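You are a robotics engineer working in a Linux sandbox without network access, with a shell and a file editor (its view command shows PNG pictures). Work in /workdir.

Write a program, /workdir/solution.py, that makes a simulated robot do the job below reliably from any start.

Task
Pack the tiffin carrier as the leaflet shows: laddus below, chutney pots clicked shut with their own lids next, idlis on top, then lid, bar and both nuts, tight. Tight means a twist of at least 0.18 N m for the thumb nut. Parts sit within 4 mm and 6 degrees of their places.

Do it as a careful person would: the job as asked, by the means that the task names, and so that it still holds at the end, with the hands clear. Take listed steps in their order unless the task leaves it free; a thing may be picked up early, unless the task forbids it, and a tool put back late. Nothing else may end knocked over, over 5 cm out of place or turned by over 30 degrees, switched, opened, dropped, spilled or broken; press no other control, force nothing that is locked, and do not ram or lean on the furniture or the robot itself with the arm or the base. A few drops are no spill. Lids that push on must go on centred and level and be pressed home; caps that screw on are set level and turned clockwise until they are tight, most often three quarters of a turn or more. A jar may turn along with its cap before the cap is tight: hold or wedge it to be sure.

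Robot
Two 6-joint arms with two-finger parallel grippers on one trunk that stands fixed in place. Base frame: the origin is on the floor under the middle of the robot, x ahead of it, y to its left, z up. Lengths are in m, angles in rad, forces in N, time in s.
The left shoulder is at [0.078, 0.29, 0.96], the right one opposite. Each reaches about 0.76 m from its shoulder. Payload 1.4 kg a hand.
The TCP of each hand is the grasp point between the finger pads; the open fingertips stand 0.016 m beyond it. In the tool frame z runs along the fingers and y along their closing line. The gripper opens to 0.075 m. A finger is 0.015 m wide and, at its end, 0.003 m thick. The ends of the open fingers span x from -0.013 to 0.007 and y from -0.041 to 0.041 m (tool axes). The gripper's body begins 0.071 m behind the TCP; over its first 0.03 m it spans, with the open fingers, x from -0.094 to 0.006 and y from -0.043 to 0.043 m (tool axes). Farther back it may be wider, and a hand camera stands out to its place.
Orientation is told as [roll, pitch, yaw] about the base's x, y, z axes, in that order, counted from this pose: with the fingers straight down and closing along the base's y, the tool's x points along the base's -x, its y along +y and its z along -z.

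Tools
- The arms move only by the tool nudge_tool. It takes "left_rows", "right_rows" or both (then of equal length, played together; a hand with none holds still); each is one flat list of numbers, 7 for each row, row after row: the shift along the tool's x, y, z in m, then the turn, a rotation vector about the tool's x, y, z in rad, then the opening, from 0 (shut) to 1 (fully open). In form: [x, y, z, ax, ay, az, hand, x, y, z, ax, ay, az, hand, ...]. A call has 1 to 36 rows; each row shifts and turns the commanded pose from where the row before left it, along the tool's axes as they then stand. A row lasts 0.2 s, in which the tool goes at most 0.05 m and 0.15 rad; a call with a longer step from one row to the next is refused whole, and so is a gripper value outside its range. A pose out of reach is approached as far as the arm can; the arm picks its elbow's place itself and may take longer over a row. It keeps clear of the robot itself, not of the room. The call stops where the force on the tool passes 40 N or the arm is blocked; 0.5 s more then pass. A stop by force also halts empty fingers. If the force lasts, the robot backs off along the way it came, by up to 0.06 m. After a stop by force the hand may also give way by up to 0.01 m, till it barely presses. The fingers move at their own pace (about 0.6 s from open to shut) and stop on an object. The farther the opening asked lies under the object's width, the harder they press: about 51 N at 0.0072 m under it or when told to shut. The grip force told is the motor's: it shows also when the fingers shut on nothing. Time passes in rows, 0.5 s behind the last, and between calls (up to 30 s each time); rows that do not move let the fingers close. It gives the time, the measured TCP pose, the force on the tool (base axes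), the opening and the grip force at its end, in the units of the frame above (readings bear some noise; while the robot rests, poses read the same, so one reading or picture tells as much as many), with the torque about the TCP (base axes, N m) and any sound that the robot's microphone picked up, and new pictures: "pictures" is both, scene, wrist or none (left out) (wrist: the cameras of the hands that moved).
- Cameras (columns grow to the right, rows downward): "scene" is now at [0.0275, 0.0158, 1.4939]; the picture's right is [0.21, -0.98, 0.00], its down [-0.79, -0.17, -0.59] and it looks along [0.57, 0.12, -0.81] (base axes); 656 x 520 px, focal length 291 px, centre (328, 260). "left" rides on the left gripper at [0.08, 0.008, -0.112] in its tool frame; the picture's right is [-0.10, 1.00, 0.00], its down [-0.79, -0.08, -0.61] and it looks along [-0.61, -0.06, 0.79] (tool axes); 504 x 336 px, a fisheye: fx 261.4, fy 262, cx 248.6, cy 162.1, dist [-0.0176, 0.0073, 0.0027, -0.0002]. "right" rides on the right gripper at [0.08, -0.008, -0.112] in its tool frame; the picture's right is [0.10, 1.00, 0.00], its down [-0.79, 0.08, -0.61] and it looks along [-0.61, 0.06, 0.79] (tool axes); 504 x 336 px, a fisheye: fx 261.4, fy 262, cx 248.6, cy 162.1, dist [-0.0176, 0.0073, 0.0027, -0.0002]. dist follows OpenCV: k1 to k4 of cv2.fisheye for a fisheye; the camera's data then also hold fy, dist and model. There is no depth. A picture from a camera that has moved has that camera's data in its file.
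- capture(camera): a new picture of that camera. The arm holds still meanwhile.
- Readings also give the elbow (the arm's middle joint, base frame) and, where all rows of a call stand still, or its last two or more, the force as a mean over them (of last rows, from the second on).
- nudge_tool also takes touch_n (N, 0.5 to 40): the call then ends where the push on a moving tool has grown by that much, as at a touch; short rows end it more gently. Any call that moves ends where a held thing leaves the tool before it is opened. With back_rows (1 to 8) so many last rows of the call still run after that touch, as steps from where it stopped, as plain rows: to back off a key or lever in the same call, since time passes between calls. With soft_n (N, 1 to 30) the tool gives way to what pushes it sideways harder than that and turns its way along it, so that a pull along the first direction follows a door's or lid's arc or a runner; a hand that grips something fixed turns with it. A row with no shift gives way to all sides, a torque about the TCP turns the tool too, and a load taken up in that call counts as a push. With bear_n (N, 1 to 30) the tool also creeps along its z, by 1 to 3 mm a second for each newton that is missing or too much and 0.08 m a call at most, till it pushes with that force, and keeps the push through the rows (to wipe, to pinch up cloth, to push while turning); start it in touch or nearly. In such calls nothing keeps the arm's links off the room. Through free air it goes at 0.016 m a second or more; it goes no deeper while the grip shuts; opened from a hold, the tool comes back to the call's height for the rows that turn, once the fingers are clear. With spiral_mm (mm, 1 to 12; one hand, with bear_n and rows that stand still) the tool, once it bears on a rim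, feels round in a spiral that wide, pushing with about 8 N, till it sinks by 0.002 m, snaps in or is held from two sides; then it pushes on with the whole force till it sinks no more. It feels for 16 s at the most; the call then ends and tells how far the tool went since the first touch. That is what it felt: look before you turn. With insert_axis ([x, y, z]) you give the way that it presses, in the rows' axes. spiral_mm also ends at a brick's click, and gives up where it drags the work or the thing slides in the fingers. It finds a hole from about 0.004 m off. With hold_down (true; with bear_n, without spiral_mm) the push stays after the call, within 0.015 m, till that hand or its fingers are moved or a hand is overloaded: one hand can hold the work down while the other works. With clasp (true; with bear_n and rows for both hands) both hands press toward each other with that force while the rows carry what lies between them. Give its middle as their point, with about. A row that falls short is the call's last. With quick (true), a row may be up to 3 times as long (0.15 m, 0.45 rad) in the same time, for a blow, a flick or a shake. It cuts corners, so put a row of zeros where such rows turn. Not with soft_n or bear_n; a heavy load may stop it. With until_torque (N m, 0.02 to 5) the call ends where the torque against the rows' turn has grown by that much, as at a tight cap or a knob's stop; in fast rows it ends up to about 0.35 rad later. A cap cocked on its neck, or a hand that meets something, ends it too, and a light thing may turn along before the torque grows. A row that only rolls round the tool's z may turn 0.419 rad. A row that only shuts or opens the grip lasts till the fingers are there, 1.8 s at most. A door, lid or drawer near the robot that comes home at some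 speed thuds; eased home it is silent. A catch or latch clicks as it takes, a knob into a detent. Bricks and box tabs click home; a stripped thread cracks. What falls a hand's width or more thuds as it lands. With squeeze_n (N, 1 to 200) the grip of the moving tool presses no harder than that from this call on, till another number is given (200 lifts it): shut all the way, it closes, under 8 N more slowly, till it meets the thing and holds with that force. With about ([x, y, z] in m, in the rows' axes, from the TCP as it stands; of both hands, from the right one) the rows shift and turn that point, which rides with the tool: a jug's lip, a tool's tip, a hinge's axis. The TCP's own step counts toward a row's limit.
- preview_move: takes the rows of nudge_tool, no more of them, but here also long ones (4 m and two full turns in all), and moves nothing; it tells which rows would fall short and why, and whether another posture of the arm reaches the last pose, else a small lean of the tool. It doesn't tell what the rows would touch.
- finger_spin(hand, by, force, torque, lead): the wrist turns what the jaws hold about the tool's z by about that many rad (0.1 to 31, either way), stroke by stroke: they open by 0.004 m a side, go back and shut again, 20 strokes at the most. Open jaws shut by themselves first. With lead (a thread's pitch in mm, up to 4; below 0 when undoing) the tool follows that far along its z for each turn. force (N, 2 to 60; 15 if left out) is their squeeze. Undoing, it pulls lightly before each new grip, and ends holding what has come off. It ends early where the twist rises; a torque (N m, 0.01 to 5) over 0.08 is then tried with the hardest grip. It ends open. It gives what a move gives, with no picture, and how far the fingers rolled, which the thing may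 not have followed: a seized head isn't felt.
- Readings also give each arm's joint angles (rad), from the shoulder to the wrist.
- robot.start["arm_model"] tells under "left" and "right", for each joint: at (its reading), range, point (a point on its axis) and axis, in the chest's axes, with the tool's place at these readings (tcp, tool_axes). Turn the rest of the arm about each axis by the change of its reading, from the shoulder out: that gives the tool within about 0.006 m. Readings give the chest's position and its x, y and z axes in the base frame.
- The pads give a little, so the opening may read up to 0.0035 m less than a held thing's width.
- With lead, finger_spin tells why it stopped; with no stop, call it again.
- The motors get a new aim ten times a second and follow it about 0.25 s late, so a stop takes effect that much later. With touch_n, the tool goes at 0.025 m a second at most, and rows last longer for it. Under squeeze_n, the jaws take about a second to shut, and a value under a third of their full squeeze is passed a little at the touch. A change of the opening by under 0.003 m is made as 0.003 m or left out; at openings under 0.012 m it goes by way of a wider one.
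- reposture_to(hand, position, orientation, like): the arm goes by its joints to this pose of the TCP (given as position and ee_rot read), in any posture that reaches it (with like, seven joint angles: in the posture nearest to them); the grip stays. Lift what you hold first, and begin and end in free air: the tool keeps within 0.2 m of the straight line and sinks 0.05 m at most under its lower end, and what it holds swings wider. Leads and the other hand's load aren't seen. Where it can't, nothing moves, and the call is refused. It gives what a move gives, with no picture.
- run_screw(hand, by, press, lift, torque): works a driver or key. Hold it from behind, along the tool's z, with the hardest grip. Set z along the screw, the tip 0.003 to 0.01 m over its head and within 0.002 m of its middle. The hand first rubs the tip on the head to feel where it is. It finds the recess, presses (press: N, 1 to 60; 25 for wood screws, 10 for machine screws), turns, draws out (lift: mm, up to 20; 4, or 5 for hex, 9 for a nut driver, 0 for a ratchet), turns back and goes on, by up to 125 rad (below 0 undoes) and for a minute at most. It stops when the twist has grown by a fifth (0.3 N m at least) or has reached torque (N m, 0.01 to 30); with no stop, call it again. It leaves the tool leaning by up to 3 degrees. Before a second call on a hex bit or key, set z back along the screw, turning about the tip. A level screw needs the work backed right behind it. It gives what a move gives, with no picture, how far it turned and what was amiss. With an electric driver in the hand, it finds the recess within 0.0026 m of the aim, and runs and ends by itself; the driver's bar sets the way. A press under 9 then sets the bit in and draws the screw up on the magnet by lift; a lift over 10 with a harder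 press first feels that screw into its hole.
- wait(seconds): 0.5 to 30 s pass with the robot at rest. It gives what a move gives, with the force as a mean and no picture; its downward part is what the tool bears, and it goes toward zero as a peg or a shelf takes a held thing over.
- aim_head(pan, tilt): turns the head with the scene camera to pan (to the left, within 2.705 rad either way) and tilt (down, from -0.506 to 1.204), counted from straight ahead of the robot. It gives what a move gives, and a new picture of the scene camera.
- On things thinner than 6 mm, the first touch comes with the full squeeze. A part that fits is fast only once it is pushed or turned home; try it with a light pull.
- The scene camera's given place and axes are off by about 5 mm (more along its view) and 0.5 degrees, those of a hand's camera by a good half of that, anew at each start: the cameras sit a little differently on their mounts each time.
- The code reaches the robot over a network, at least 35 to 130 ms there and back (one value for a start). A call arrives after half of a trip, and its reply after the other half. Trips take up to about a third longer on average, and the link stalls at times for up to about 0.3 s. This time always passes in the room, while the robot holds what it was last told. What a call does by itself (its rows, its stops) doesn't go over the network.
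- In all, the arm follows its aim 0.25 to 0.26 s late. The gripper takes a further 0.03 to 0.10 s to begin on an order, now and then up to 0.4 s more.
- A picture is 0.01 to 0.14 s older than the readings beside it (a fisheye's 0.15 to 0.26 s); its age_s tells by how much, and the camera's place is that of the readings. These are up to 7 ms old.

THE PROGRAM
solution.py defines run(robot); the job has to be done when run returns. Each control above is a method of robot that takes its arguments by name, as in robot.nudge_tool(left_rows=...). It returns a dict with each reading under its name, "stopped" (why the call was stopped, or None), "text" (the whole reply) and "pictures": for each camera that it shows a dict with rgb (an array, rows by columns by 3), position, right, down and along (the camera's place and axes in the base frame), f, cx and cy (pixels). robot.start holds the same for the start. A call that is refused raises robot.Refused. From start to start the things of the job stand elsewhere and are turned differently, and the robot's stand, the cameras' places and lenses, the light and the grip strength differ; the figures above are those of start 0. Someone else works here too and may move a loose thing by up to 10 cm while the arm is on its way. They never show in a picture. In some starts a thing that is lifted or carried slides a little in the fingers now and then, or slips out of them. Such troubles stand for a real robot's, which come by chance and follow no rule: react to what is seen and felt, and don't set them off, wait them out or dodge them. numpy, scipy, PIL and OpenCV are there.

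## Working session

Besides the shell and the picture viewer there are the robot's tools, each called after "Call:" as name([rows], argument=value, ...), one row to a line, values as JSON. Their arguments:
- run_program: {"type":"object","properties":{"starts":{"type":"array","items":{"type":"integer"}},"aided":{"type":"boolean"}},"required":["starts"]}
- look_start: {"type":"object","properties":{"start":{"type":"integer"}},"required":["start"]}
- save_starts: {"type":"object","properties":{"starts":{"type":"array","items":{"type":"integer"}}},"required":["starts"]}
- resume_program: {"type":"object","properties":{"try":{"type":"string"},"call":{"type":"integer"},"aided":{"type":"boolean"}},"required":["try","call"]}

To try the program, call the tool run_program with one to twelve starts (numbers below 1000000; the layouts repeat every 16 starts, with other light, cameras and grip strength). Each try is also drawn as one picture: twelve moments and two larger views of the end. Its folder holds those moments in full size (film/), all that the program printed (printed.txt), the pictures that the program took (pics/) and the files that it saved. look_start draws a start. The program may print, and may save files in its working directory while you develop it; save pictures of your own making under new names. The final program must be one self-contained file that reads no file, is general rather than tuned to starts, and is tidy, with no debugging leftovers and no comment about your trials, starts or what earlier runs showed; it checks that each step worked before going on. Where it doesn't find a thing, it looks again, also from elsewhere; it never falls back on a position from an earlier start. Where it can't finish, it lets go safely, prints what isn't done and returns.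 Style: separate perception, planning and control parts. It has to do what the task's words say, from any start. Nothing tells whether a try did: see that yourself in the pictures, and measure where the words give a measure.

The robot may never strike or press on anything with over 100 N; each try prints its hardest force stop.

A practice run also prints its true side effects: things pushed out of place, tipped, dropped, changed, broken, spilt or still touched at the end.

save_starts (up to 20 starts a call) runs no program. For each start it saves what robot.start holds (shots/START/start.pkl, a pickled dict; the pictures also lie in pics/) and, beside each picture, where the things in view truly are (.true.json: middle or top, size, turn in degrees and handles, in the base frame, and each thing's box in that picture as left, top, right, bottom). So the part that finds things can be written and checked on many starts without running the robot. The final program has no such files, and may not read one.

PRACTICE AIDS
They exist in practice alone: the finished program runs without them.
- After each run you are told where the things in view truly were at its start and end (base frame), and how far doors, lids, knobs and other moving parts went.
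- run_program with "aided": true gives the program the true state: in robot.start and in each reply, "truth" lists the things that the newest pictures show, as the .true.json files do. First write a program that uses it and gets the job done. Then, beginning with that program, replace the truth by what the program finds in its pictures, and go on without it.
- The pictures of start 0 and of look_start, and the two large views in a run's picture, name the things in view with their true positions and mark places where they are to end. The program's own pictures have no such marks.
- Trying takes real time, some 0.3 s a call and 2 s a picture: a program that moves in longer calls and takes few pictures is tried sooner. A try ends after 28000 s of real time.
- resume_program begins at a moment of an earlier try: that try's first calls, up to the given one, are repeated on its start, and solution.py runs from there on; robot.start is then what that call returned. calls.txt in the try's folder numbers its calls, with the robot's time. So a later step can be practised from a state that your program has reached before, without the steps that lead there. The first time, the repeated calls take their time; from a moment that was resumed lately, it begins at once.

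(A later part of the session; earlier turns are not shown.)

Call:
run_program(starts=[16,22,10,11,12,13,14,15], aided=true)

```text
start 16: the program ran to its end; ended at 1973 s after 993 calls; force stops 0; side effects: none; picture: runs/024_start16/film.png
truly, at the start (base frame, m): tiffin frame middle [0.545, 0.166, 0.831], turned -90.0 degrees; divided tin middle [0.475, 0.415, 0.768], turned -49.0 degrees; pot tin middle [0.625, 0.561, 0.768], turned -39.0 degrees; divided tin middle [0.627, 0.417, 0.768], turned -47.0 degrees; tiffin lid middle [0.473, 0.559, 0.753], turned -41.0 degrees; laddu middle [0.437, -0.033, 0.763], turned -95.0 degrees; idli middle [0.51, -0.04, 0.755], turned -95.0 degrees; laddu middle [0.431, -0.105, 0.763], turned -95.0 degrees; idli middle [0.503, -0.111, 0.755], turned -95.0 degrees; laddu middle [0.424, -0.177, 0.763], turned -95.0 degrees; idli middle [0.497, -0.183, 0.755], turned -95.0 degrees; laddu middle [0.418, -0.248, 0.763], turned -95.0 degrees; idli middle [0.49, -0.255, 0.755], turned -95.0 degrees; chutney pot middle [0.582, -0.046, 0.757], turned -95.0 degrees; chutney pot middle [0.563, -0.261, 0.757], turned -95.0 degrees; carrying bar middle [0.65, -0.111, 0.772], turned -95.0 degrees
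truly, at the end (base frame, m): tiffin frame middle [0.411, 0.108, 0.831], turned -37.0 degrees; divided tin middle [0.411, 0.107, 0.773], turned -38.0 degrees; pot tin middle [0.411, 0.107, 0.818], turned -37.0 degrees; divided tin middle [0.41, 0.107, 0.863], turned -37.0 degrees; tiffin lid middle [0.41, 0.108, 0.893], turned -37.0 degrees; carrying bar middle [0.41, 0.108, 0.919], turned -38.0 degrees; thumb nut middle [0.356, 0.15, 0.916], turned -34.0 degrees; thumb nut middle [0.465, 0.066, 0.916], turned -166.0 degrees; purple parts tray middle [0.537, -0.151, 0.748], turned -95.0 degrees
[262] the green pot does not go all the way down
[270] the green pot does not go all the way down
ALL DONE
frame [411. 108.] -37.0| tin(1,-1,z9,y-1) tin(1,-1,z54,y0) tin(-0,-1,z99,y0) lid(-1,-1,z144,y0) bar(-1,-1,z151,y-1) nut(-69,0,z167,y3) nut(68,-1,z167,y51)
calls 993 clock 1973.4 real 3077 cpu 71

start 22: the program ran to its end; ended at 2452 s after 1213 calls; force stops 0; side effects: none; picture: runs/024_start22/film.png
truly, at the start (base frame, m): tiffin frame middle [0.538, -0.036, 0.831], turned 34.0 degrees; divided tin middle [0.464, 0.215, 0.768], turned -58.0 degrees; pot tin middle [0.634, 0.338, 0.768], turned -48.0 degrees; divided tin middle [0.615, 0.195, 0.768], turned -56.0 degrees; tiffin lid middle [0.484, 0.358, 0.753], turned -50.0 degrees; laddu middle [0.426, -0.229, 0.763], turned -86.0 degrees; idli middle [0.499, -0.223, 0.755], turned -86.0 degrees; laddu middle [0.431, -0.3, 0.763], turned -86.0 degrees; idli middle [0.504, -0.295, 0.755], turned -86.0 degrees; laddu middle [0.436, -0.372, 0.763], turned -86.0 degrees; idli middle [0.498, -0.353, 0.755], turned 90.0 degrees; laddu middle [0.442, -0.444, 0.763], turned -86.0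 degrees; idli middle [0.514, -0.439, 0.755], turned -86.0 degrees; chutney pot middle [0.572, -0.218, 0.757], turned -86.0 degrees; chutney pot middle [0.587, -0.433, 0.757], turned -86.0 degrees; carrying bar middle [0.649, -0.271, 0.772], turned -86.0 degrees
truly, at the end (base frame, m): tiffin frame middle [0.415, -0.071, 0.831], turned 123.0 degrees; divided tin middle [0.416, -0.072, 0.773], turned -57.0 degrees; pot tin middle [0.416, -0.071, 0.818], turned -57.0 degrees; divided tin middle [0.416, -0.071, 0.863], turned -57.0 degrees; tiffin lid middle [0.416, -0.071, 0.893], turned -57.0 degrees; carrying bar middle [0.415, -0.071, 0.919], turned -58.0 degrees; thumb nut middle [0.378, -0.013, 0.916], turned -61.0 degrees; thumb nut middle [0.452, -0.129, 0.916], turned -67.0 degrees; purple parts tray middle [0.544, -0.328, 0.748], turned -86.0 degrees
[280] the red pot does not go all the way down
[291] the red pot does not go all the way down
[327] the red pot does not go all the way down
[342] the red pot does not go all the way down
[687] the lid does not go onto the rods
ALL DONE
frame [415. -71.] 123.0| tin(-1,-0,z9,y0) tin(-1,-1,z54,y0) tin(-1,-1,z99,y0) lid(-1,-1,z144,y0) bar(0,0,z151,y-1) nut(69,-1,z167,y-4) nut(-69,1,z167,y-10)
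calls 1213 clock 2452.3 real 3739 cpu 88

start 10: the program ran to its end; ended at 2041 s after 1006 calls; force stops 0; side effects: none; picture: runs/024_start10/film.png
truly, at the start (base frame, m): tiffin frame middle [0.431, 0.106, 0.831], turned -62.0 degrees; divided tin middle [0.387, 0.318, 0.768], turned -49.0 degrees; pot tin middle [0.536, 0.466, 0.768], turned -39.0 degrees; divided tin middle [0.539, 0.322, 0.768], turned -47.0 degrees; tiffin lid middle [0.384, 0.462, 0.753], turned -41.0 degrees; laddu middle [0.335, -0.106, 0.763], turned -86.0 degrees; idli middle [0.408, -0.101, 0.755], turned -86.0 degrees; laddu middle [0.34, -0.178, 0.763], turned -86.0 degrees; idli middle [0.407, -0.189, 0.755], turned -20.0 degrees; laddu middle [0.345, -0.25, 0.763], turned -86.0 degrees; idli middle [0.418, -0.244, 0.755], turned -86.0 degrees; laddu middle [0.351, -0.321, 0.763], turned -86.0 degrees; idli middle [0.423, -0.316, 0.755], turned -86.0 degrees; chutney pot middle [0.48, -0.095, 0.757], turned -86.0 degrees; chutney pot middle [0.496, -0.311, 0.757], turned -86.0 degrees; carrying bar middle [0.557, -0.148, 0.772], turned -86.0 degrees
truly, at the end (base frame, m): tiffin frame middle [0.313, 0.031, 0.831], turned -38.0 degrees; divided tin middle [0.314, 0.03, 0.773], turned -38.0 degrees; pot tin middle [0.314, 0.031, 0.818], turned -38.0 degrees; divided tin middle [0.314, 0.03, 0.863], turned -38.0 degrees; tiffin lid middle [0.314, 0.031, 0.893], turned -38.0 degrees; carrying bar middle [0.313, 0.031, 0.919], turned -38.0 degrees; thumb nut middle [0.259, 0.073, 0.916], turned 59.0 degrees; thumb nut middle [0.367, -0.012, 0.916], turned 130.0 degrees; purple parts tray middle [0.452, -0.206, 0.748], turned -86.0 degrees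; purple parts tray middle [0.462, 0.392, 0.748], turned -89.0 degrees
[268] the right hand was stopped: stopped in row 9 (right hand): the held thing left the tool; the commanded pose is now the measured one
[270] the red pot slipped out of the right hand
[843] the nut is not to be seen
[872] the nut is not to be seen
[926] the nut is not to be seen
[941] the nut is not to be seen
[953] the nut is not to be seen
[965] the nut is not to be seen
[977] the nut is not to be seen
[989] the nut is not to be seen
[1001] the nut is not to be seen
GAVE UP at tightening the left nut
frame [313.  31.] -38.0| tin(1,-0,z9,y0) tin(1,1,z54,y0) tin(1,-0,z99,y0) lid(1,1,z144,y0) bar(0,0,z151,y0) nut(-68,-0,z167,y-83) nut(69,-1,z167,y-12)
calls 1006 clock 2041.1 real 3106 cpu 77

start 11: the program ran to its end; ended at 2158 s after 1101 calls; force stops 0; side effects: none; picture: runs/024_start11/film.png
truly, at the start (base frame, m): tiffin frame middle [0.441, 0.14, 0.831], turned -127.0 degrees; divided tin middle [0.396, 0.367, 0.768], turned -47.0 degrees; pot tin middle [0.54, 0.519, 0.768], turned -37.0 degrees; divided tin middle [0.547, 0.376, 0.768], turned -45.0 degrees; tiffin lid middle [0.388, 0.511, 0.753], turned -39.0 degrees; laddu middle [0.34, -0.062, 0.763], turned -91.0 degrees; idli middle [0.413, -0.064, 0.755], turned -91.0 degrees; laddu middle [0.339, -0.134, 0.763], turned -91.0 degrees; idli middle [0.392, -0.118, 0.755], turned -173.0 degrees; laddu middle [0.337, -0.206, 0.763], turned -91.0 degrees; idli middle [0.41, -0.208, 0.755], turned -91.0 degrees; laddu middle [0.335, -0.278, 0.763], turned -91.0 degrees; idli middle [0.408, -0.28, 0.755], turned -91.0 degrees; chutney pot middle [0.486, -0.066, 0.757], turned -91.0 degrees; chutney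 pot middle [0.481, -0.282, 0.757], turned -91.0 degrees; carrying bar middle [0.558, -0.125, 0.772], turned -91.0 degrees
truly, at the end (base frame, m): tiffin frame middle [0.319, 0.073, 0.831], turned 145.0 degrees; divided tin middle [0.32, 0.073, 0.773], turned -35.0 degrees; pot tin middle [0.319, 0.073, 0.818], turned -35.0 degrees; divided tin middle [0.319, 0.074, 0.863], turned -35.0 degrees; tiffin lid middle [0.319, 0.073, 0.893], turned -35.0 degrees; carrying bar middle [0.319, 0.073, 0.919], turned -34.0 degrees; thumb nut middle [0.375, 0.033, 0.916], turned -21.0 degrees; thumb nut middle [0.262, 0.112, 0.916], turned -131.0 degrees; purple parts tray middle [0.448, -0.173, 0.748], turned -91.0 degrees; purple parts tray middle [0.468, 0.443, 0.748], turned -87.0 degrees
[255] the green pot does not go all the way down
[928] the nut is not to be seen
[956] the nut is not to be seen
[985] the nut is not to be seen
[1009] the right hand was stopped: stopped in row 8 (right hand): the arm was blocked (forearm on something outside); the commanded pose is now the measured one
[1038] the nut is not to be seen
[1066] the nut is not to be seen
[1094] the nut is not to be seen
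GAVE UP at tightening the right nut
frame [319.  73.] 145.0| tin(-1,-1,z9,y0) tin(0,0,z54,y0) tin(1,-1,z99,y0) lid(0,0,z144,y0) bar(0,0,z151,y1) nut(-69,1,z167,y14) nut(69,1,z167,y84)
calls 1101 clock 2157.5 real 3379 cpu 80

start 12: the program ran to its end; ended at 2147 s after 1097 calls; force stops 1, the hardest at 40 N; side effects: none; picture: runs/024_start12/film.png
truly, at the start (base frame, m): tiffin frame middle [0.52, 0.136, 0.831], turned 16.0 degrees; divided tin middle [0.421, 0.416, 0.768], turned -61.0 degrees; pot tin middle [0.598, 0.528, 0.768], turned -51.0 degrees; divided tin middle [0.57, 0.387, 0.768], turned -59.0 degrees; tiffin lid middle [0.448, 0.557, 0.753], turned -53.0 degrees; laddu middle [0.376, -0.079, 0.763], turned -87.0 degrees; idli middle [0.448, -0.075, 0.755], turned -87.0 degrees; laddu middle [0.379, -0.151, 0.763], turned -87.0 degrees; idli middle [0.452, -0.147, 0.755], turned -87.0 degrees; laddu middle [0.383, -0.223, 0.763], turned -87.0 degrees; idli middle [0.456, -0.219, 0.755], turned -87.0 degrees; laddu middle [0.387, -0.295, 0.763], turned -87.0 degrees; idli middle [0.459, -0.291, 0.755], turned -87.0 degrees; chutney pot middle [0.521, -0.072, 0.757], turned -87.0 degrees; chutney pot middle [0.532, -0.287, 0.757], turned -87.0 degrees; carrying bar middle [0.597, -0.126, 0.772], turned -87.0 degrees
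truly, at the end (base frame, m): tiffin frame middle [0.361, 0.057, 0.831], turned -41.0 degrees; divided tin middle [0.361, 0.057, 0.773], turned -42.0 degrees; pot tin middle [0.361, 0.057, 0.818], turned -40.0 degrees; divided tin middle [0.361, 0.058, 0.863], turned -41.0 degrees; tiffin lid middle [0.361, 0.057, 0.893], turned -41.0 degrees; carrying bar middle [0.361, 0.057, 0.919], turned -41.0 degrees; thumb nut middle [0.413, 0.012, 0.916], turned -10.0 degrees; thumb nut middle [0.309, 0.102, 0.916], turned -122.0 degrees; purple parts tray middle [0.491, -0.181, 0.748], turned -87.0 degrees
[109] the left hand finds no clear way
[277] the green pot does not go all the way down
[996] the nut is not to be seen
[1024] the nut is not to be seen
[1043] the right hand was stopped: stopped in row 3 (right hand): the force on the tool passed its limit at 40 N (the readings are from after the stop); the commanded pose is now the measured one
[1071] the nut is not to be seen
[1077] the nut is not to be seen
[1077] the right hand's move was refused: row 1 steps farther than a row can; nothing moved
[1077] the right hand's move was refused: row 1 steps farther than a row can; nothing moved
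GAVE UP at tightening the right nut
[1077] the hands are not clear: the right hand's move was refused: row 1 steps farther than a row can; nothing moved
[1077] the hands are not clear: the right hand's move was refused: row 1 steps farther than a row can; nothing moved
[1077] the hands are not clear: the right hand's move was refused: row 1 steps farther than a row can; nothing moved
[1080] the hands are not clear: the right hand's move was refused: row 1 steps farther than a row can; nothing moved
frame [361.  57.] -41.0| tin(-0,0,z9,y-1) tin(-0,0,z54,y1) tin(-1,1,z99,y0) lid(-0,0,z144,y0) bar(-0,0,z151,y0) nut(69,0,z167,y31) nut(-69,-0,z167,y-81)
calls 1081 clock 2146.9 real 3284 cpu 82

start 13: the program ran to its end; ended at 2223 s after 1089 calls; force stops 0; side effects: none; picture: runs/024_start13/film.png
truly, at the start (base frame, m): tiffin frame middle [0.445, 0.164, 0.831], turned 53.0 degrees; divided tin middle [0.364, 0.404, 0.768], turned -52.0 degrees; pot tin middle [0.521, 0.543, 0.768], turned -42.0 degrees; divided tin middle [0.516, 0.399, 0.768], turned -50.0 degrees; tiffin lid middle [0.369, 0.548, 0.753], turned -44.0 degrees; laddu middle [0.358, -0.015, 0.763], turned -90.0 degrees; idli middle [0.431, -0.014, 0.755], turned -90.0 degrees; laddu middle [0.358, -0.087, 0.763], turned -90.0 degrees; idli middle [0.431, -0.086, 0.755], turned -90.0 degrees; laddu middle [0.358, -0.159, 0.763], turned -90.0 degrees; idli middle [0.431, -0.158, 0.755], turned -90.0 degrees; laddu middle [0.359, -0.231, 0.763], turned -90.0 degrees; idli middle [0.432, -0.23, 0.755], turned -90.0 degrees; chutney pot middle [0.504, -0.014, 0.757], turned -90.0 degrees; chutney pot middle [0.505, -0.23, 0.757], turned -90.0 degrees; carrying bar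 middle [0.577, -0.072, 0.772], turned -90.0 degrees
truly, at the end (base frame, m): tiffin frame middle [0.324, 0.109, 0.831], turned -24.0 degrees; divided tin middle [0.324, 0.109, 0.773], turned -23.0 degrees; pot tin middle [0.324, 0.109, 0.818], turned -24.0 degrees; divided tin middle [0.324, 0.109, 0.863], turned -23.0 degrees; tiffin lid middle [0.324, 0.109, 0.893], turned -24.0 degrees; carrying bar middle [0.324, 0.11, 0.919], turned -24.0 degrees; thumb nut middle [0.387, 0.081, 0.916], turned -83.0 degrees; thumb nut middle [0.261, 0.137, 0.916], turned -86.0 degrees; purple parts tray middle [0.468, -0.122, 0.748], turned -90.0 degrees; tiffin leaflet middle [0.791, 0.229, 0.873], turned -102.0 degrees; purple parts tray middle [0.443, 0.474, 0.748], turned -92.0 degrees
[79] the divided tin has been moved
[839] the nut is not to be seen
[867] the nut is not to be seen
[895] the nut is not to be seen
[937] the nut is not to be seen
[968] the nut is not to be seen
[999] the nut is not to be seen
[1016] the nut is not to be seen
[1071] the right hand's move was refused: row 7 steps farther than a row can; nothing moved
[1074] the right hand's move was refused: row 8 steps farther than a row can; nothing moved
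[1074] the right hand's move was refused: row 9 steps farther than a row can; nothing moved
[1074] the right hand's move was refused: row 9 steps farther than a row can; nothing moved
[1074] the right hand's move was refused: row 6 steps farther than a row can; nothing moved
[1074] the right hand's move was refused: row 6 steps farther than a row can; nothing moved
[1074] the right hand's move was refused: row 9 steps farther than a row can; nothing moved
GAVE UP at tightening the right nut
[1074] the hands are not clear: the right hand's move was refused: row 9 steps farther than a row can; nothing moved
[1074] the hands are not clear: the right hand's move was refused: row 9 steps farther than a row can; nothing moved
[1074] the hands are not clear: the right hand's move was refused: row 8 steps farther than a row can; nothing moved
frame [324. 109.] -24.0| tin(0,0,z9,y1) tin(0,0,z54,y0) tin(0,0,z99,y1) lid(0,0,z144,y0) bar(-0,1,z151,y0) nut(69,0,z167,y-59) nut(-69,-0,z167,y-62)
calls 1079 clock 2223.1 real 3460 cpu 89

start 14: the program ran to its end; ended at 2297 s after 1136 calls; force stops 0; side effects: ti tin is still touched; picture: runs/024_start14/film.png
truly, at the start (base frame, m): tiffin frame middle [0.528, 0.015, 0.831], turned 11.0 degrees; divided tin middle [0.351, 0.227, 0.768], turned -54.0 degrees; pot tin middle [0.512, 0.361, 0.768], turned -44.0 degrees; divided tin middle [0.503, 0.217, 0.768], turned -52.0 degrees; tiffin lid middle [0.361, 0.371, 0.753], turned -46.0 degrees; laddu middle [0.348, -0.142, 0.763], turned -96.0 degrees; idli middle [0.42, -0.149, 0.755], turned -96.0 degrees; laddu middle [0.34, -0.213, 0.763], turned -96.0 degrees; idli middle [0.401, -0.225, 0.755], turned -179.0 degrees; laddu middle [0.333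, -0.285, 0.763], turned -96.0 degrees; idli middle [0.391, -0.287, 0.755], turned -95.0 degrees; laddu middle [0.325, -0.356, 0.763], turned -96.0 degrees; idli middle [0.398, -0.364, 0.755], turned -96.0 degrees; chutney pot middle [0.493, -0.157, 0.757], turned -96.0 degrees; chutney pot middle [0.471, -0.371, 0.757], turned -96.0 degrees; carrying bar middle [0.56, -0.222, 0.772], turned -96.0 degrees
truly, at the end (base frame, m): tiffin frame middle [0.222, 0.378, 0.825], turned 53.0 degrees; divided tin middle [0.218, 0.379, 0.857], turned 52.0 degrees; pot tin middle [0.223, 0.379, 0.813], turned 52.0 degrees; divided tin middle [0.23, 0.379, 0.768], turned 53.0 degrees; tiffin lid middle [0.214, 0.378, 0.888], turned 52.0 degrees; carrying bar middle [0.212, 0.377, 0.913], turned 53.0 degrees; thumb nut middle [0.253, 0.433, 0.915], turned 32.0 degrees; thumb nut middle [0.17, 0.324, 0.905], turned 3.0 degrees; purple parts tray middle [0.446, -0.26, 0.748], turned -96.0 degrees; purple parts tray middle [0.454, 0.496, 0.748], turned -131.0 degrees
[324] the left hand finds no clear way
[855] the nut is not to be seen
[886] the nut is not to be seen
[914] the nut is not to be seen
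[947] the nut is not to be seen
[1007] the nut is not to be seen
[1020] the nut is not to be seen
[1046] the nut is not to be seen
[1074] the left hand cannot reach that far
[1079] the left hand was stopped: stopped in row 12 (left hand): the held thing left the tool; the commanded pose is now the measured one
[1109] the lid is not to be seen
[1133] the lid is not to be seen
GAVE UP at tightening the left nut
frame [222. 378.] 53.0| tin(-2,4,z82,y-1,t7) tin(1,-0,z37,y-1,t7) tin(6,-6,z-7,y0,t7) lid(-5,6,z127,y-1,t7) bar(-7,7,z138,y0,t7) nut(63,8,z164,y-21,t7) nut(-74,9,z154,y-50,t7)
calls 1136 clock 2296.8 real 4170 cpu 94

start 15: the program ran to its end; ended at 2293 s after 1169 calls; force stops 0; side effects: none; picture: runs/024_start15/film.png
truly, at the start (base frame, m): tiffin frame middle [0.444, 0.153, 0.831], turned -6.0 degrees; divided tin middle [0.347, 0.382, 0.768], turned -51.0 degrees; pot tin middle [0.501, 0.523, 0.768], turned -41.0 degrees; divided tin middle [0.499, 0.379, 0.768], turned -49.0 degrees; tiffin lid middle [0.349, 0.526, 0.753], turned -43.0 degrees; laddu middle [0.346, -0.035, 0.763], turned -97.0 degrees; idli middle [0.419, -0.045, 0.755], turned -97.0 degrees; laddu middle [0.337, -0.107, 0.763], turned -97.0 degrees; idli middle [0.41, -0.116, 0.755], turned -97.0 degrees; laddu middle [0.328, -0.178, 0.763], turned -97.0 degrees; idli middle [0.401, -0.188, 0.755], turned -97.0 degrees; laddu middle [0.319, -0.25, 0.763], turned -97.0 degrees; idli middle [0.391, -0.259, 0.755], turned -97.0 degrees; chutney pot middle [0.491, -0.054, 0.757], turned -97.0 degrees; chutney pot middle [0.464, -0.268, 0.757], turned -97.0 degrees; carrying bar middle [0.556, -0.121, 0.772], turned -97.0 degrees
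truly, at the end (base frame, m): tiffin frame middle [0.32, 0.103, 0.831], turned -37.0 degrees; divided tin middle [0.321, 0.103, 0.863], turned -37.0 degrees; pot tin middle [0.321, 0.103, 0.818], turned -37.0 degrees; divided tin middle [0.321, 0.103, 0.773], turned -37.0 degrees; tiffin lid middle [0.321, 0.103, 0.893], turned -37.0 degrees; carrying bar middle [0.32, 0.104, 0.919], turned -37.0 degrees; thumb nut middle [0.375, 0.061, 0.916], turned 180.0 degrees; thumb nut middle [0.265, 0.144, 0.916], turned -11.0 degrees; purple parts tray middle [0.442, -0.157, 0.748], turned -97.0 degrees; purple parts tray middle [0.424, 0.452, 0.748], turned -91.0 degrees
[982] the nut is not to be seen
[1010] the nut is not to be seen
[1041] the nut is not to be seen
ALL DONE
frame [320. 103.] -37.0| tin(1,1,z99,y0) tin(1,1,z54,y0) tin(1,1,z9,y0) lid(1,1,z144,y0) bar(-1,1,z151,y0) nut(69,-0,z167,y37) nut(-69,-0,z167,y26)
calls 1169 clock 2292.8 real 3735 cpu 80
```

```bash
cd /workdir; ls runs | tail -12; tail -3 /tmp/mem.log; wc -l src/*.py
```

```text
023_start4
023_start6
023_start7
023_start9
024_start10
024_start11
024_start12
024_start13
024_start14
024_start15
024_start16
024_start22
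19:02:58 482 0.00 3
19:04:58 349 0.00 2
19:06:58 344 0.05 1
   167 src/a_geometry.py
   221 src/b_arm.py
   322 src/c_parts.py
   240 src/d_picture.py
   408 src/e_world.py
   329 src/f_plan.py
   348 src/g_control.py
   110 src/h_job.py
   263 src/i_steps.py
   258 src/j_pack.py
  2666 total
```

```bash
cd /workdir; cat src/j_pack.py
```

```text
# =====================================================================================
# The steps of the leaflet.
# =====================================================================================

SNUG_TWIST, TIGHT_TWIST = 0.12, 0.30
WIND_STEP = 0.025
NUT_OPENING = Nut.width + Nut.release
GRIPPING = Tolerance(0.0012, 0.002, 0.04, 0.15)


class Packer(Handler):
    def __init__(self, robot):
        super().__init__(robot)
        self.stack = []         # what has been threaded on the rods
        self.nuts = {}          # by the side of their rod

    def to_do(self, kind, colour=None):
        """The things of a kind that are yet to be packed; one that lies amiss in the carrier comes first."""
        things = [thing for thing in self.world.all(kind) if not thing.done and colour in (None, thing.part.colour)]
        return [thing for thing in things if thing.packed] or things

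    def sort_tins(self):
        self.planner.unknown_top = TABLE_Z
        tins = sorted(self.world.all(Tin), key=lambda tin: -self.seat_votes.get(tin, 0.0))
        for tin in tins:
            tin.part = PotTin() if tin is tins[0] else DividedTin()

    def table_edge(self, y):
        """How far ahead the table begins."""
        world, picture = self.world, self.overview()
        first_tray = min(tray.pose[0, 3] for tray in self.trays.values()) - TRAY_HALF_X
        places, wood, free = world.top_view(picture, "wood", np.array([first_tray - 0.04, y, TABLE_Z]), 0.09)
        wooden = wood.sum(1) > 0.8 * free.sum(1) + 10
        return places[wooden.argmax(), 0, 0] + 0.01 if wooden.any() else first_tray

    def work_spot(self):
        """Where both arms reach over the frame."""
        y = max(apply(self.trays["right"].pose, [-0.13, TRAY_HALF_Y, 0])[1] + 0.085, -0.06)
        spot = np.array([max(self.table_edge(y) + 0.07, 0.27), y, TABLE_Z])
        return flat_pose(*spot, bearing(spot - self.world.arms["right"].kin.shoulder) - np.pi / 2)

    def place_frame(self):
        frame, world, goal = self.frame, self.world, Goal(None, self.work_spot(), 0.03)
        for _ in range(4):
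            distance, angle = min((gap(frame.pose @ T, goal.pose) for T in frame.part.turns()), key=lambda g: g[1])
            if distance < 0.015 and angle < 0.15 and not frame.holder:
                return
            hand = self.use(frame.holder or max(HANDS, key=lambda name: self.planner.best_hold(name, [frame], [goal])[0]))
            self.set_down(hand, self.fetch(hand, [frame], [goal])[1])
        raise Setback("the frame does not stay where it is put")

    def thread(self, name, kind):
        """Puts a tin, the lid or the bar on the rods, down onto what is there."""
        hand, things = self.use(name), self.to_do(kind)
        part = things[0].part
        z = PLATE_H + TIN_STEP * min(len(self.stack), 3) + (LID_EAR_Z if kind is Bar else 0.0)
        mouth, holes = ROD_TOP - part.hole - z, grid([-ROD_X, ROD_X], [0], [part.hole])
        thing, goal = self.fetch(hand, things, [Goal(self.frame, pose(p=EZ * z), mouth + 0.014)])
        self.approach(hand, goal)
        self.enter(hand, goal, mouth, holes)
        self.lower(hand, goal, FAIR, 0.003)
        for covered in self.carrier():
            covered.covered = not covered.part.period
        self.leave(hand, goal, np.array([0.001, 0.001, 0.0015, 0.015, 0.015, 0.012]))
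        self.approve(thing, goal)
        self.stack.append(thing)

    def add_food(self, kind):
        """Puts a laddu or an idli into the free quarter of the top tin that is hardest to reach."""
        hand, tin, things = self.use("right"), self.stack[-1], self.to_do(kind)
        part = things[0].part
        taken = [apply(inverse(tin.pose), thing.pose[:3, 3]) for thing in self.world.all(kind) if thing.done]
        places = [place for place in FOOD_RING * heading((np.arange(4) + 0.5) * np.pi / 2)
                  if not any((np.sign(place[:2]) == np.sign(other[:2])).all() for other in taken)]
        quarters = [[Goal(tin, pose(p=place + EZ * (TIN_FLOOR + drop)), TIN_H + 0.004, 0.5 * drop)
                     for drop in part.drops] for place in places]
        goals = min(quarters, key=lambda goals: self.planner.goal_ease(hand.name, part, goals[1], part.holds(), things).max())
        thing, goal = self.fetch(hand, things, goals)
        self.approach(hand, goal)
        self.lower(hand, goal, LOOSE, 0.0)
        hand.settle(hand.bringing(goal.pose), LOOSE, thing.pose[:3, 3], 8)
        if np.hypot(*(self.world.where(thing) - goal.pose)[:2, 3]) > 0.0025:
            raise Setback(f"the {thing} does not get to its place")
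        drop = goal.offset[2, 3] - TIN_FLOOR
        rest = goal.moved(pose(p=-EZ * drop))
        self.leave(hand, rest, np.array([0.0015, 0.0015, 0.001, 0.0, 0.0, 0.0]), drop + 0.003)
        self.approve(thing, rest)

    def add_pot(self, colour):
        hand, tin = self.use("right"), self.stack[-1]
        side = np.sign(tin.pose[1, 0]) * (1 if colour == "green" else -1)
        goals = [Goal(tin, pose(p=[side * SEAT_X, 0, TIN_FLOOR]), TIN_H + 0.008)]
        pot, goal = self.fetch(hand, self.to_do(Pot, colour), goals)
        self.approach(hand, goal)
        self.lower(hand, goal, FAIR, 0.002)
        self.leave(hand, goal, np.array([0.001, 0.001, 0.001, 0.01, 0.01, 0.0]), 0.002)
        self.approve(pot, goal)

    def close_pot(self, colour):
        """Sets a pot's own lid on it, and presses it till it clicks."""
        hand, (cap,) = self.use("right"), self.to_do(Cap, colour)
        pot = next(pot for pot in self.world.all(Pot) if pot.part.colour == colour)
        if not (hand.clicked and cap.packed):
            hand.clicked = False
            self.set_cap(hand, cap, pot)
            self.click(hand, cap, pot)
        if not hand.clicked:
            raise Setback(f"the {cap} did not click")
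        cap.done = True

    def set_cap(self, hand, cap, pot):
        _, goal = self.fetch(hand, [cap], [Goal(pot, pose(p=EZ * (POT_H - CAP_SKIRT)), 0.045)])
        if pot.covered:
            pot.covered = False
            self.world.loosen([pot], on_level(0.0015, 0.0))
        self.approach(hand, goal)
        self.dip_through(hand, goal, CAP_SKIRT, 0.003, 0.0025, CENTRED, cap.pose[:3, 3])
        pot.covered = True
        self.leave(hand, goal, np.array([0.001, 0.001, 0.002, 0.03, 0.03, 0.0]), CAP_SKIRT + 0.003)

    def click(self, hand, cap, pot):
        """Presses on the middle of a pot's lid with the shut fingers, harder each time."""
        if lean_of(cap.pose) > 0.12:
            raise Setback(f"the {cap} lies askew")
        push = inverse(cap.pose) @ self.planner.best_push(hand.name, apply(cap.pose, EZ * CAP_H), [pot, cap])
        hand.opening = 0.0
        self.hover(hand, lambda: shifted(cap.pose @ push, 0.025 * EZ))
        hand.straight(shifted(cap.pose @ push, 0.004 * EZ))
        hand.settle(shifted(cap.pose @ push, 0.003 * EZ), LOOSE, FINGERTIP[0], 5)
        hand.straight(shifted(cap.pose @ push, -0.002 * EZ), 0.004, free=False)
        for force in (12, 20, 26, 32, 36):
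            if not hand.clicked:
                hand.press(force, FINGERTIP[0])
        hand.come_out()
        self.world.loosen([cap], np.array([0.0005, 0.0005, 0.002, 0.02, 0.02, 0.0]))
        self.look(hand, 2)

    # ---- the nuts ----

    def add_nut(self, side):
        """Sets a nut on a rod, where it slides down to the thread."""
        hand, self.frame.part = self.use("right"), StackedFrame()
        rod = Goal(self.frame, pose(p=[side * ROD_X, 0, ROD_TOP - NUT_SLIDE]), NUT_SLIDE + 0.017)
        nut, goal = self.fetch(hand, self.to_do(Nut), [rod])
        self.approach(hand, goal)
        self.enter(hand, goal, NUT_SLIDE, np.zeros((1, 3)))
        self.nuts[side] = nut
        hand.let_go()
        self.world.put(nut, goal.pose, np.array([0.001, 0.001, 0.001, 0.01, 0.01, 0.0]), self.frame)
        nut.done = True

    def nut_gap(self, nut):
        """How far a nut has yet to go down its rod."""
        return nut.pose[2, 3] - (self.frame.pose[2, 3] + ROD_TOP - NUT_SLIDE - NUT_TRAVEL)

    def reach_round(self, hand, nut, hold):
        """Brings the open fingers round a nut; gives the point of the hand that lies on its axis."""
        point = inverse(hold)[:3, 3]
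        hand.relax()
        hand.set_grip(NUT_OPENING, hand.squeeze)
        if np.linalg.norm(apply(hand.at, point) - nut.pose[:3, 3]) < 0.012:
            hand.spin(hand_coordinates(nut.pose @ hold)[5] - hand_coordinates(hand.at)[5], point)
            hand.relax()
        else:
            self.hover(hand, lambda: shifted(nut.pose @ hold, EZ * HOVER))
        distance, angle = gap(hand.at, nut.pose @ hold)
        if distance > 0.003 or angle > 0.07:
            hand.straight(nut.pose @ hold)
        self.world.loosen(self.world.group(self.frame), on_level(0.001, 0.01))
        self.look(hand)
        hand.settle(nut.pose @ hold, GRIPPING, point, 3)
        return point

    def pinch_nut(self, hand, nut, squeeze):
        hand.set_grip(0.0, squeeze)
        if not hand.grips(nut.part):
            raise Missing(nut)

    def run_down(self, side, spare):
        """Turns a nut, stroke by stroke, till it bears on the bar or is only a spare distance short of it."""
        if side not in self.nuts or not self.nuts[side].done:
            self.add_nut(side)
        nut, stops, turned = self.nuts[side], 0, 0.0
        hand = self.use(self.planner.turning_hand(nut))
        while self.nut_gap(nut) > spare:
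            if turned > 10 * 2 * np.pi:
                raise Setback("the nut does not go down its rod")
            hold, angle = self.planner.stroke(hand.name, nut, NUT_OPENING, np.pi)
            point = self.reach_round(hand, nut, hold)
            self.pinch_nut(hand, nut, LIGHT_SQUEEZE)
            turned += max(angle, 1.5)
            try:
                hand.spin(-angle, point, 3.0, until_torque=SNUG_TWIST)
            except Stopped:
                stops += 1
                if self.nut_gap(nut) < 0.0015 * stops:
                    return
            else:
                nut.pose, stops = shifted(nut.pose, -EZ * PITCH * angle / (2 * np.pi)), 0
            self.world.loosen([nut], np.array([0, 0, 0.0002, 0, 0, 0]))

    def tighten(self, name):
        """One hand turns the nut on its side till the twist, beyond that of the empty hand, is well over
        what is asked. The other hand holds the other nut, so that the carrier does not turn along."""
        nuts = dict(zip(HANDS, sorted(self.nuts.values(), key=lambda nut: -nut.pose[1, 3])))
        hand, nut = self.hands[name], nuts[name]
        helper, handle = self.hands[other_hand(name)], nuts[other_hand(name)]
        if helper.way_out is None:
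            self.use(helper.name)
        self.reach_round(helper, handle, self.planner.steadying_hold(helper.name, handle, NUT_OPENING, nut.pose[:3, 3]))
        self.pinch_nut(helper, handle, FULL_SQUEEZE)
        self.busy = hand
        for _ in range(10):
            hold, angle = self.planner.stroke(name, nut, NUT_OPENING, 1.4)
            point = self.reach_round(hand, nut, hold)
            idle = max(list(hand.wind(point, WIND_STEP, 4))[1:])
            hand.relax()
            self.pinch_nut(hand, nut, FULL_SQUEEZE)
            for twist in hand.wind(point, WIND_STEP, int(angle / WIND_STEP) - 4):
                print("twist %.2f %.2f" % (twist, idle), "%.3f" % hand_coordinates(hand.at)[5])
                if twist - idle > TIGHT_TWIST:
                    hand.relax()
                    hand.set_grip(NUT_OPENING)
                    return
        raise Setback("the nut does not get tight")

    def steps(self):
        """What is to be done, in the order of the leaflet: a name, a method and its arguments."""
        colours = ("green", "red")
        return ([("finding the trays and the frame", self.find_layout)]
                + [(f"finding the parts on the {side}", self.survey, side) for side in ("right", "left")]
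                + [("telling the tins apart", self.sort_tins), ("setting the frame ready", self.place_frame),
                   ("the bottom tin", self.thread, "left", DividedTin)]
                + [(f"laddu {count}", self.add_food, Laddu) for count in range(1, 5)]
                + [("the pot tin", self.thread, "left", PotTin)]
                + [(f"the {colour} pot", self.add_pot, colour) for colour in colours]
                + [(f"the {colour} pot's lid", self.close_pot, colour) for colour in colours]
                + [("the top tin", self.thread, "left", DividedTin)]
                + [(f"idli {count}", self.add_food, Idli) for count in range(1, 5)]
                + [("the lid", self.thread, "left", Lid), ("the bar", self.thread, "right", Bar)]
                + [("putting on a nut", self.run_down, side, 0.001) for side in (1, -1)]
                + [("running a nut down", self.run_down, side, -0.002) for side in (-1, 1)]
                + [(f"tightening the {name} nut", self.tighten, name) for name in ("right", "left", "right")])


def run(robot):
    packer = Packer(robot)
    steps = packer.steps()
    try:
        while steps:
            packer.persist(*steps[0][1:])
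            steps.pop(0)
        print("the tiffin carrier is packed")
    except Exception as trouble:
        print(f"{trouble}; not done: " + ", ".join(name for name, *_ in steps))
    packer.withdraw()
```

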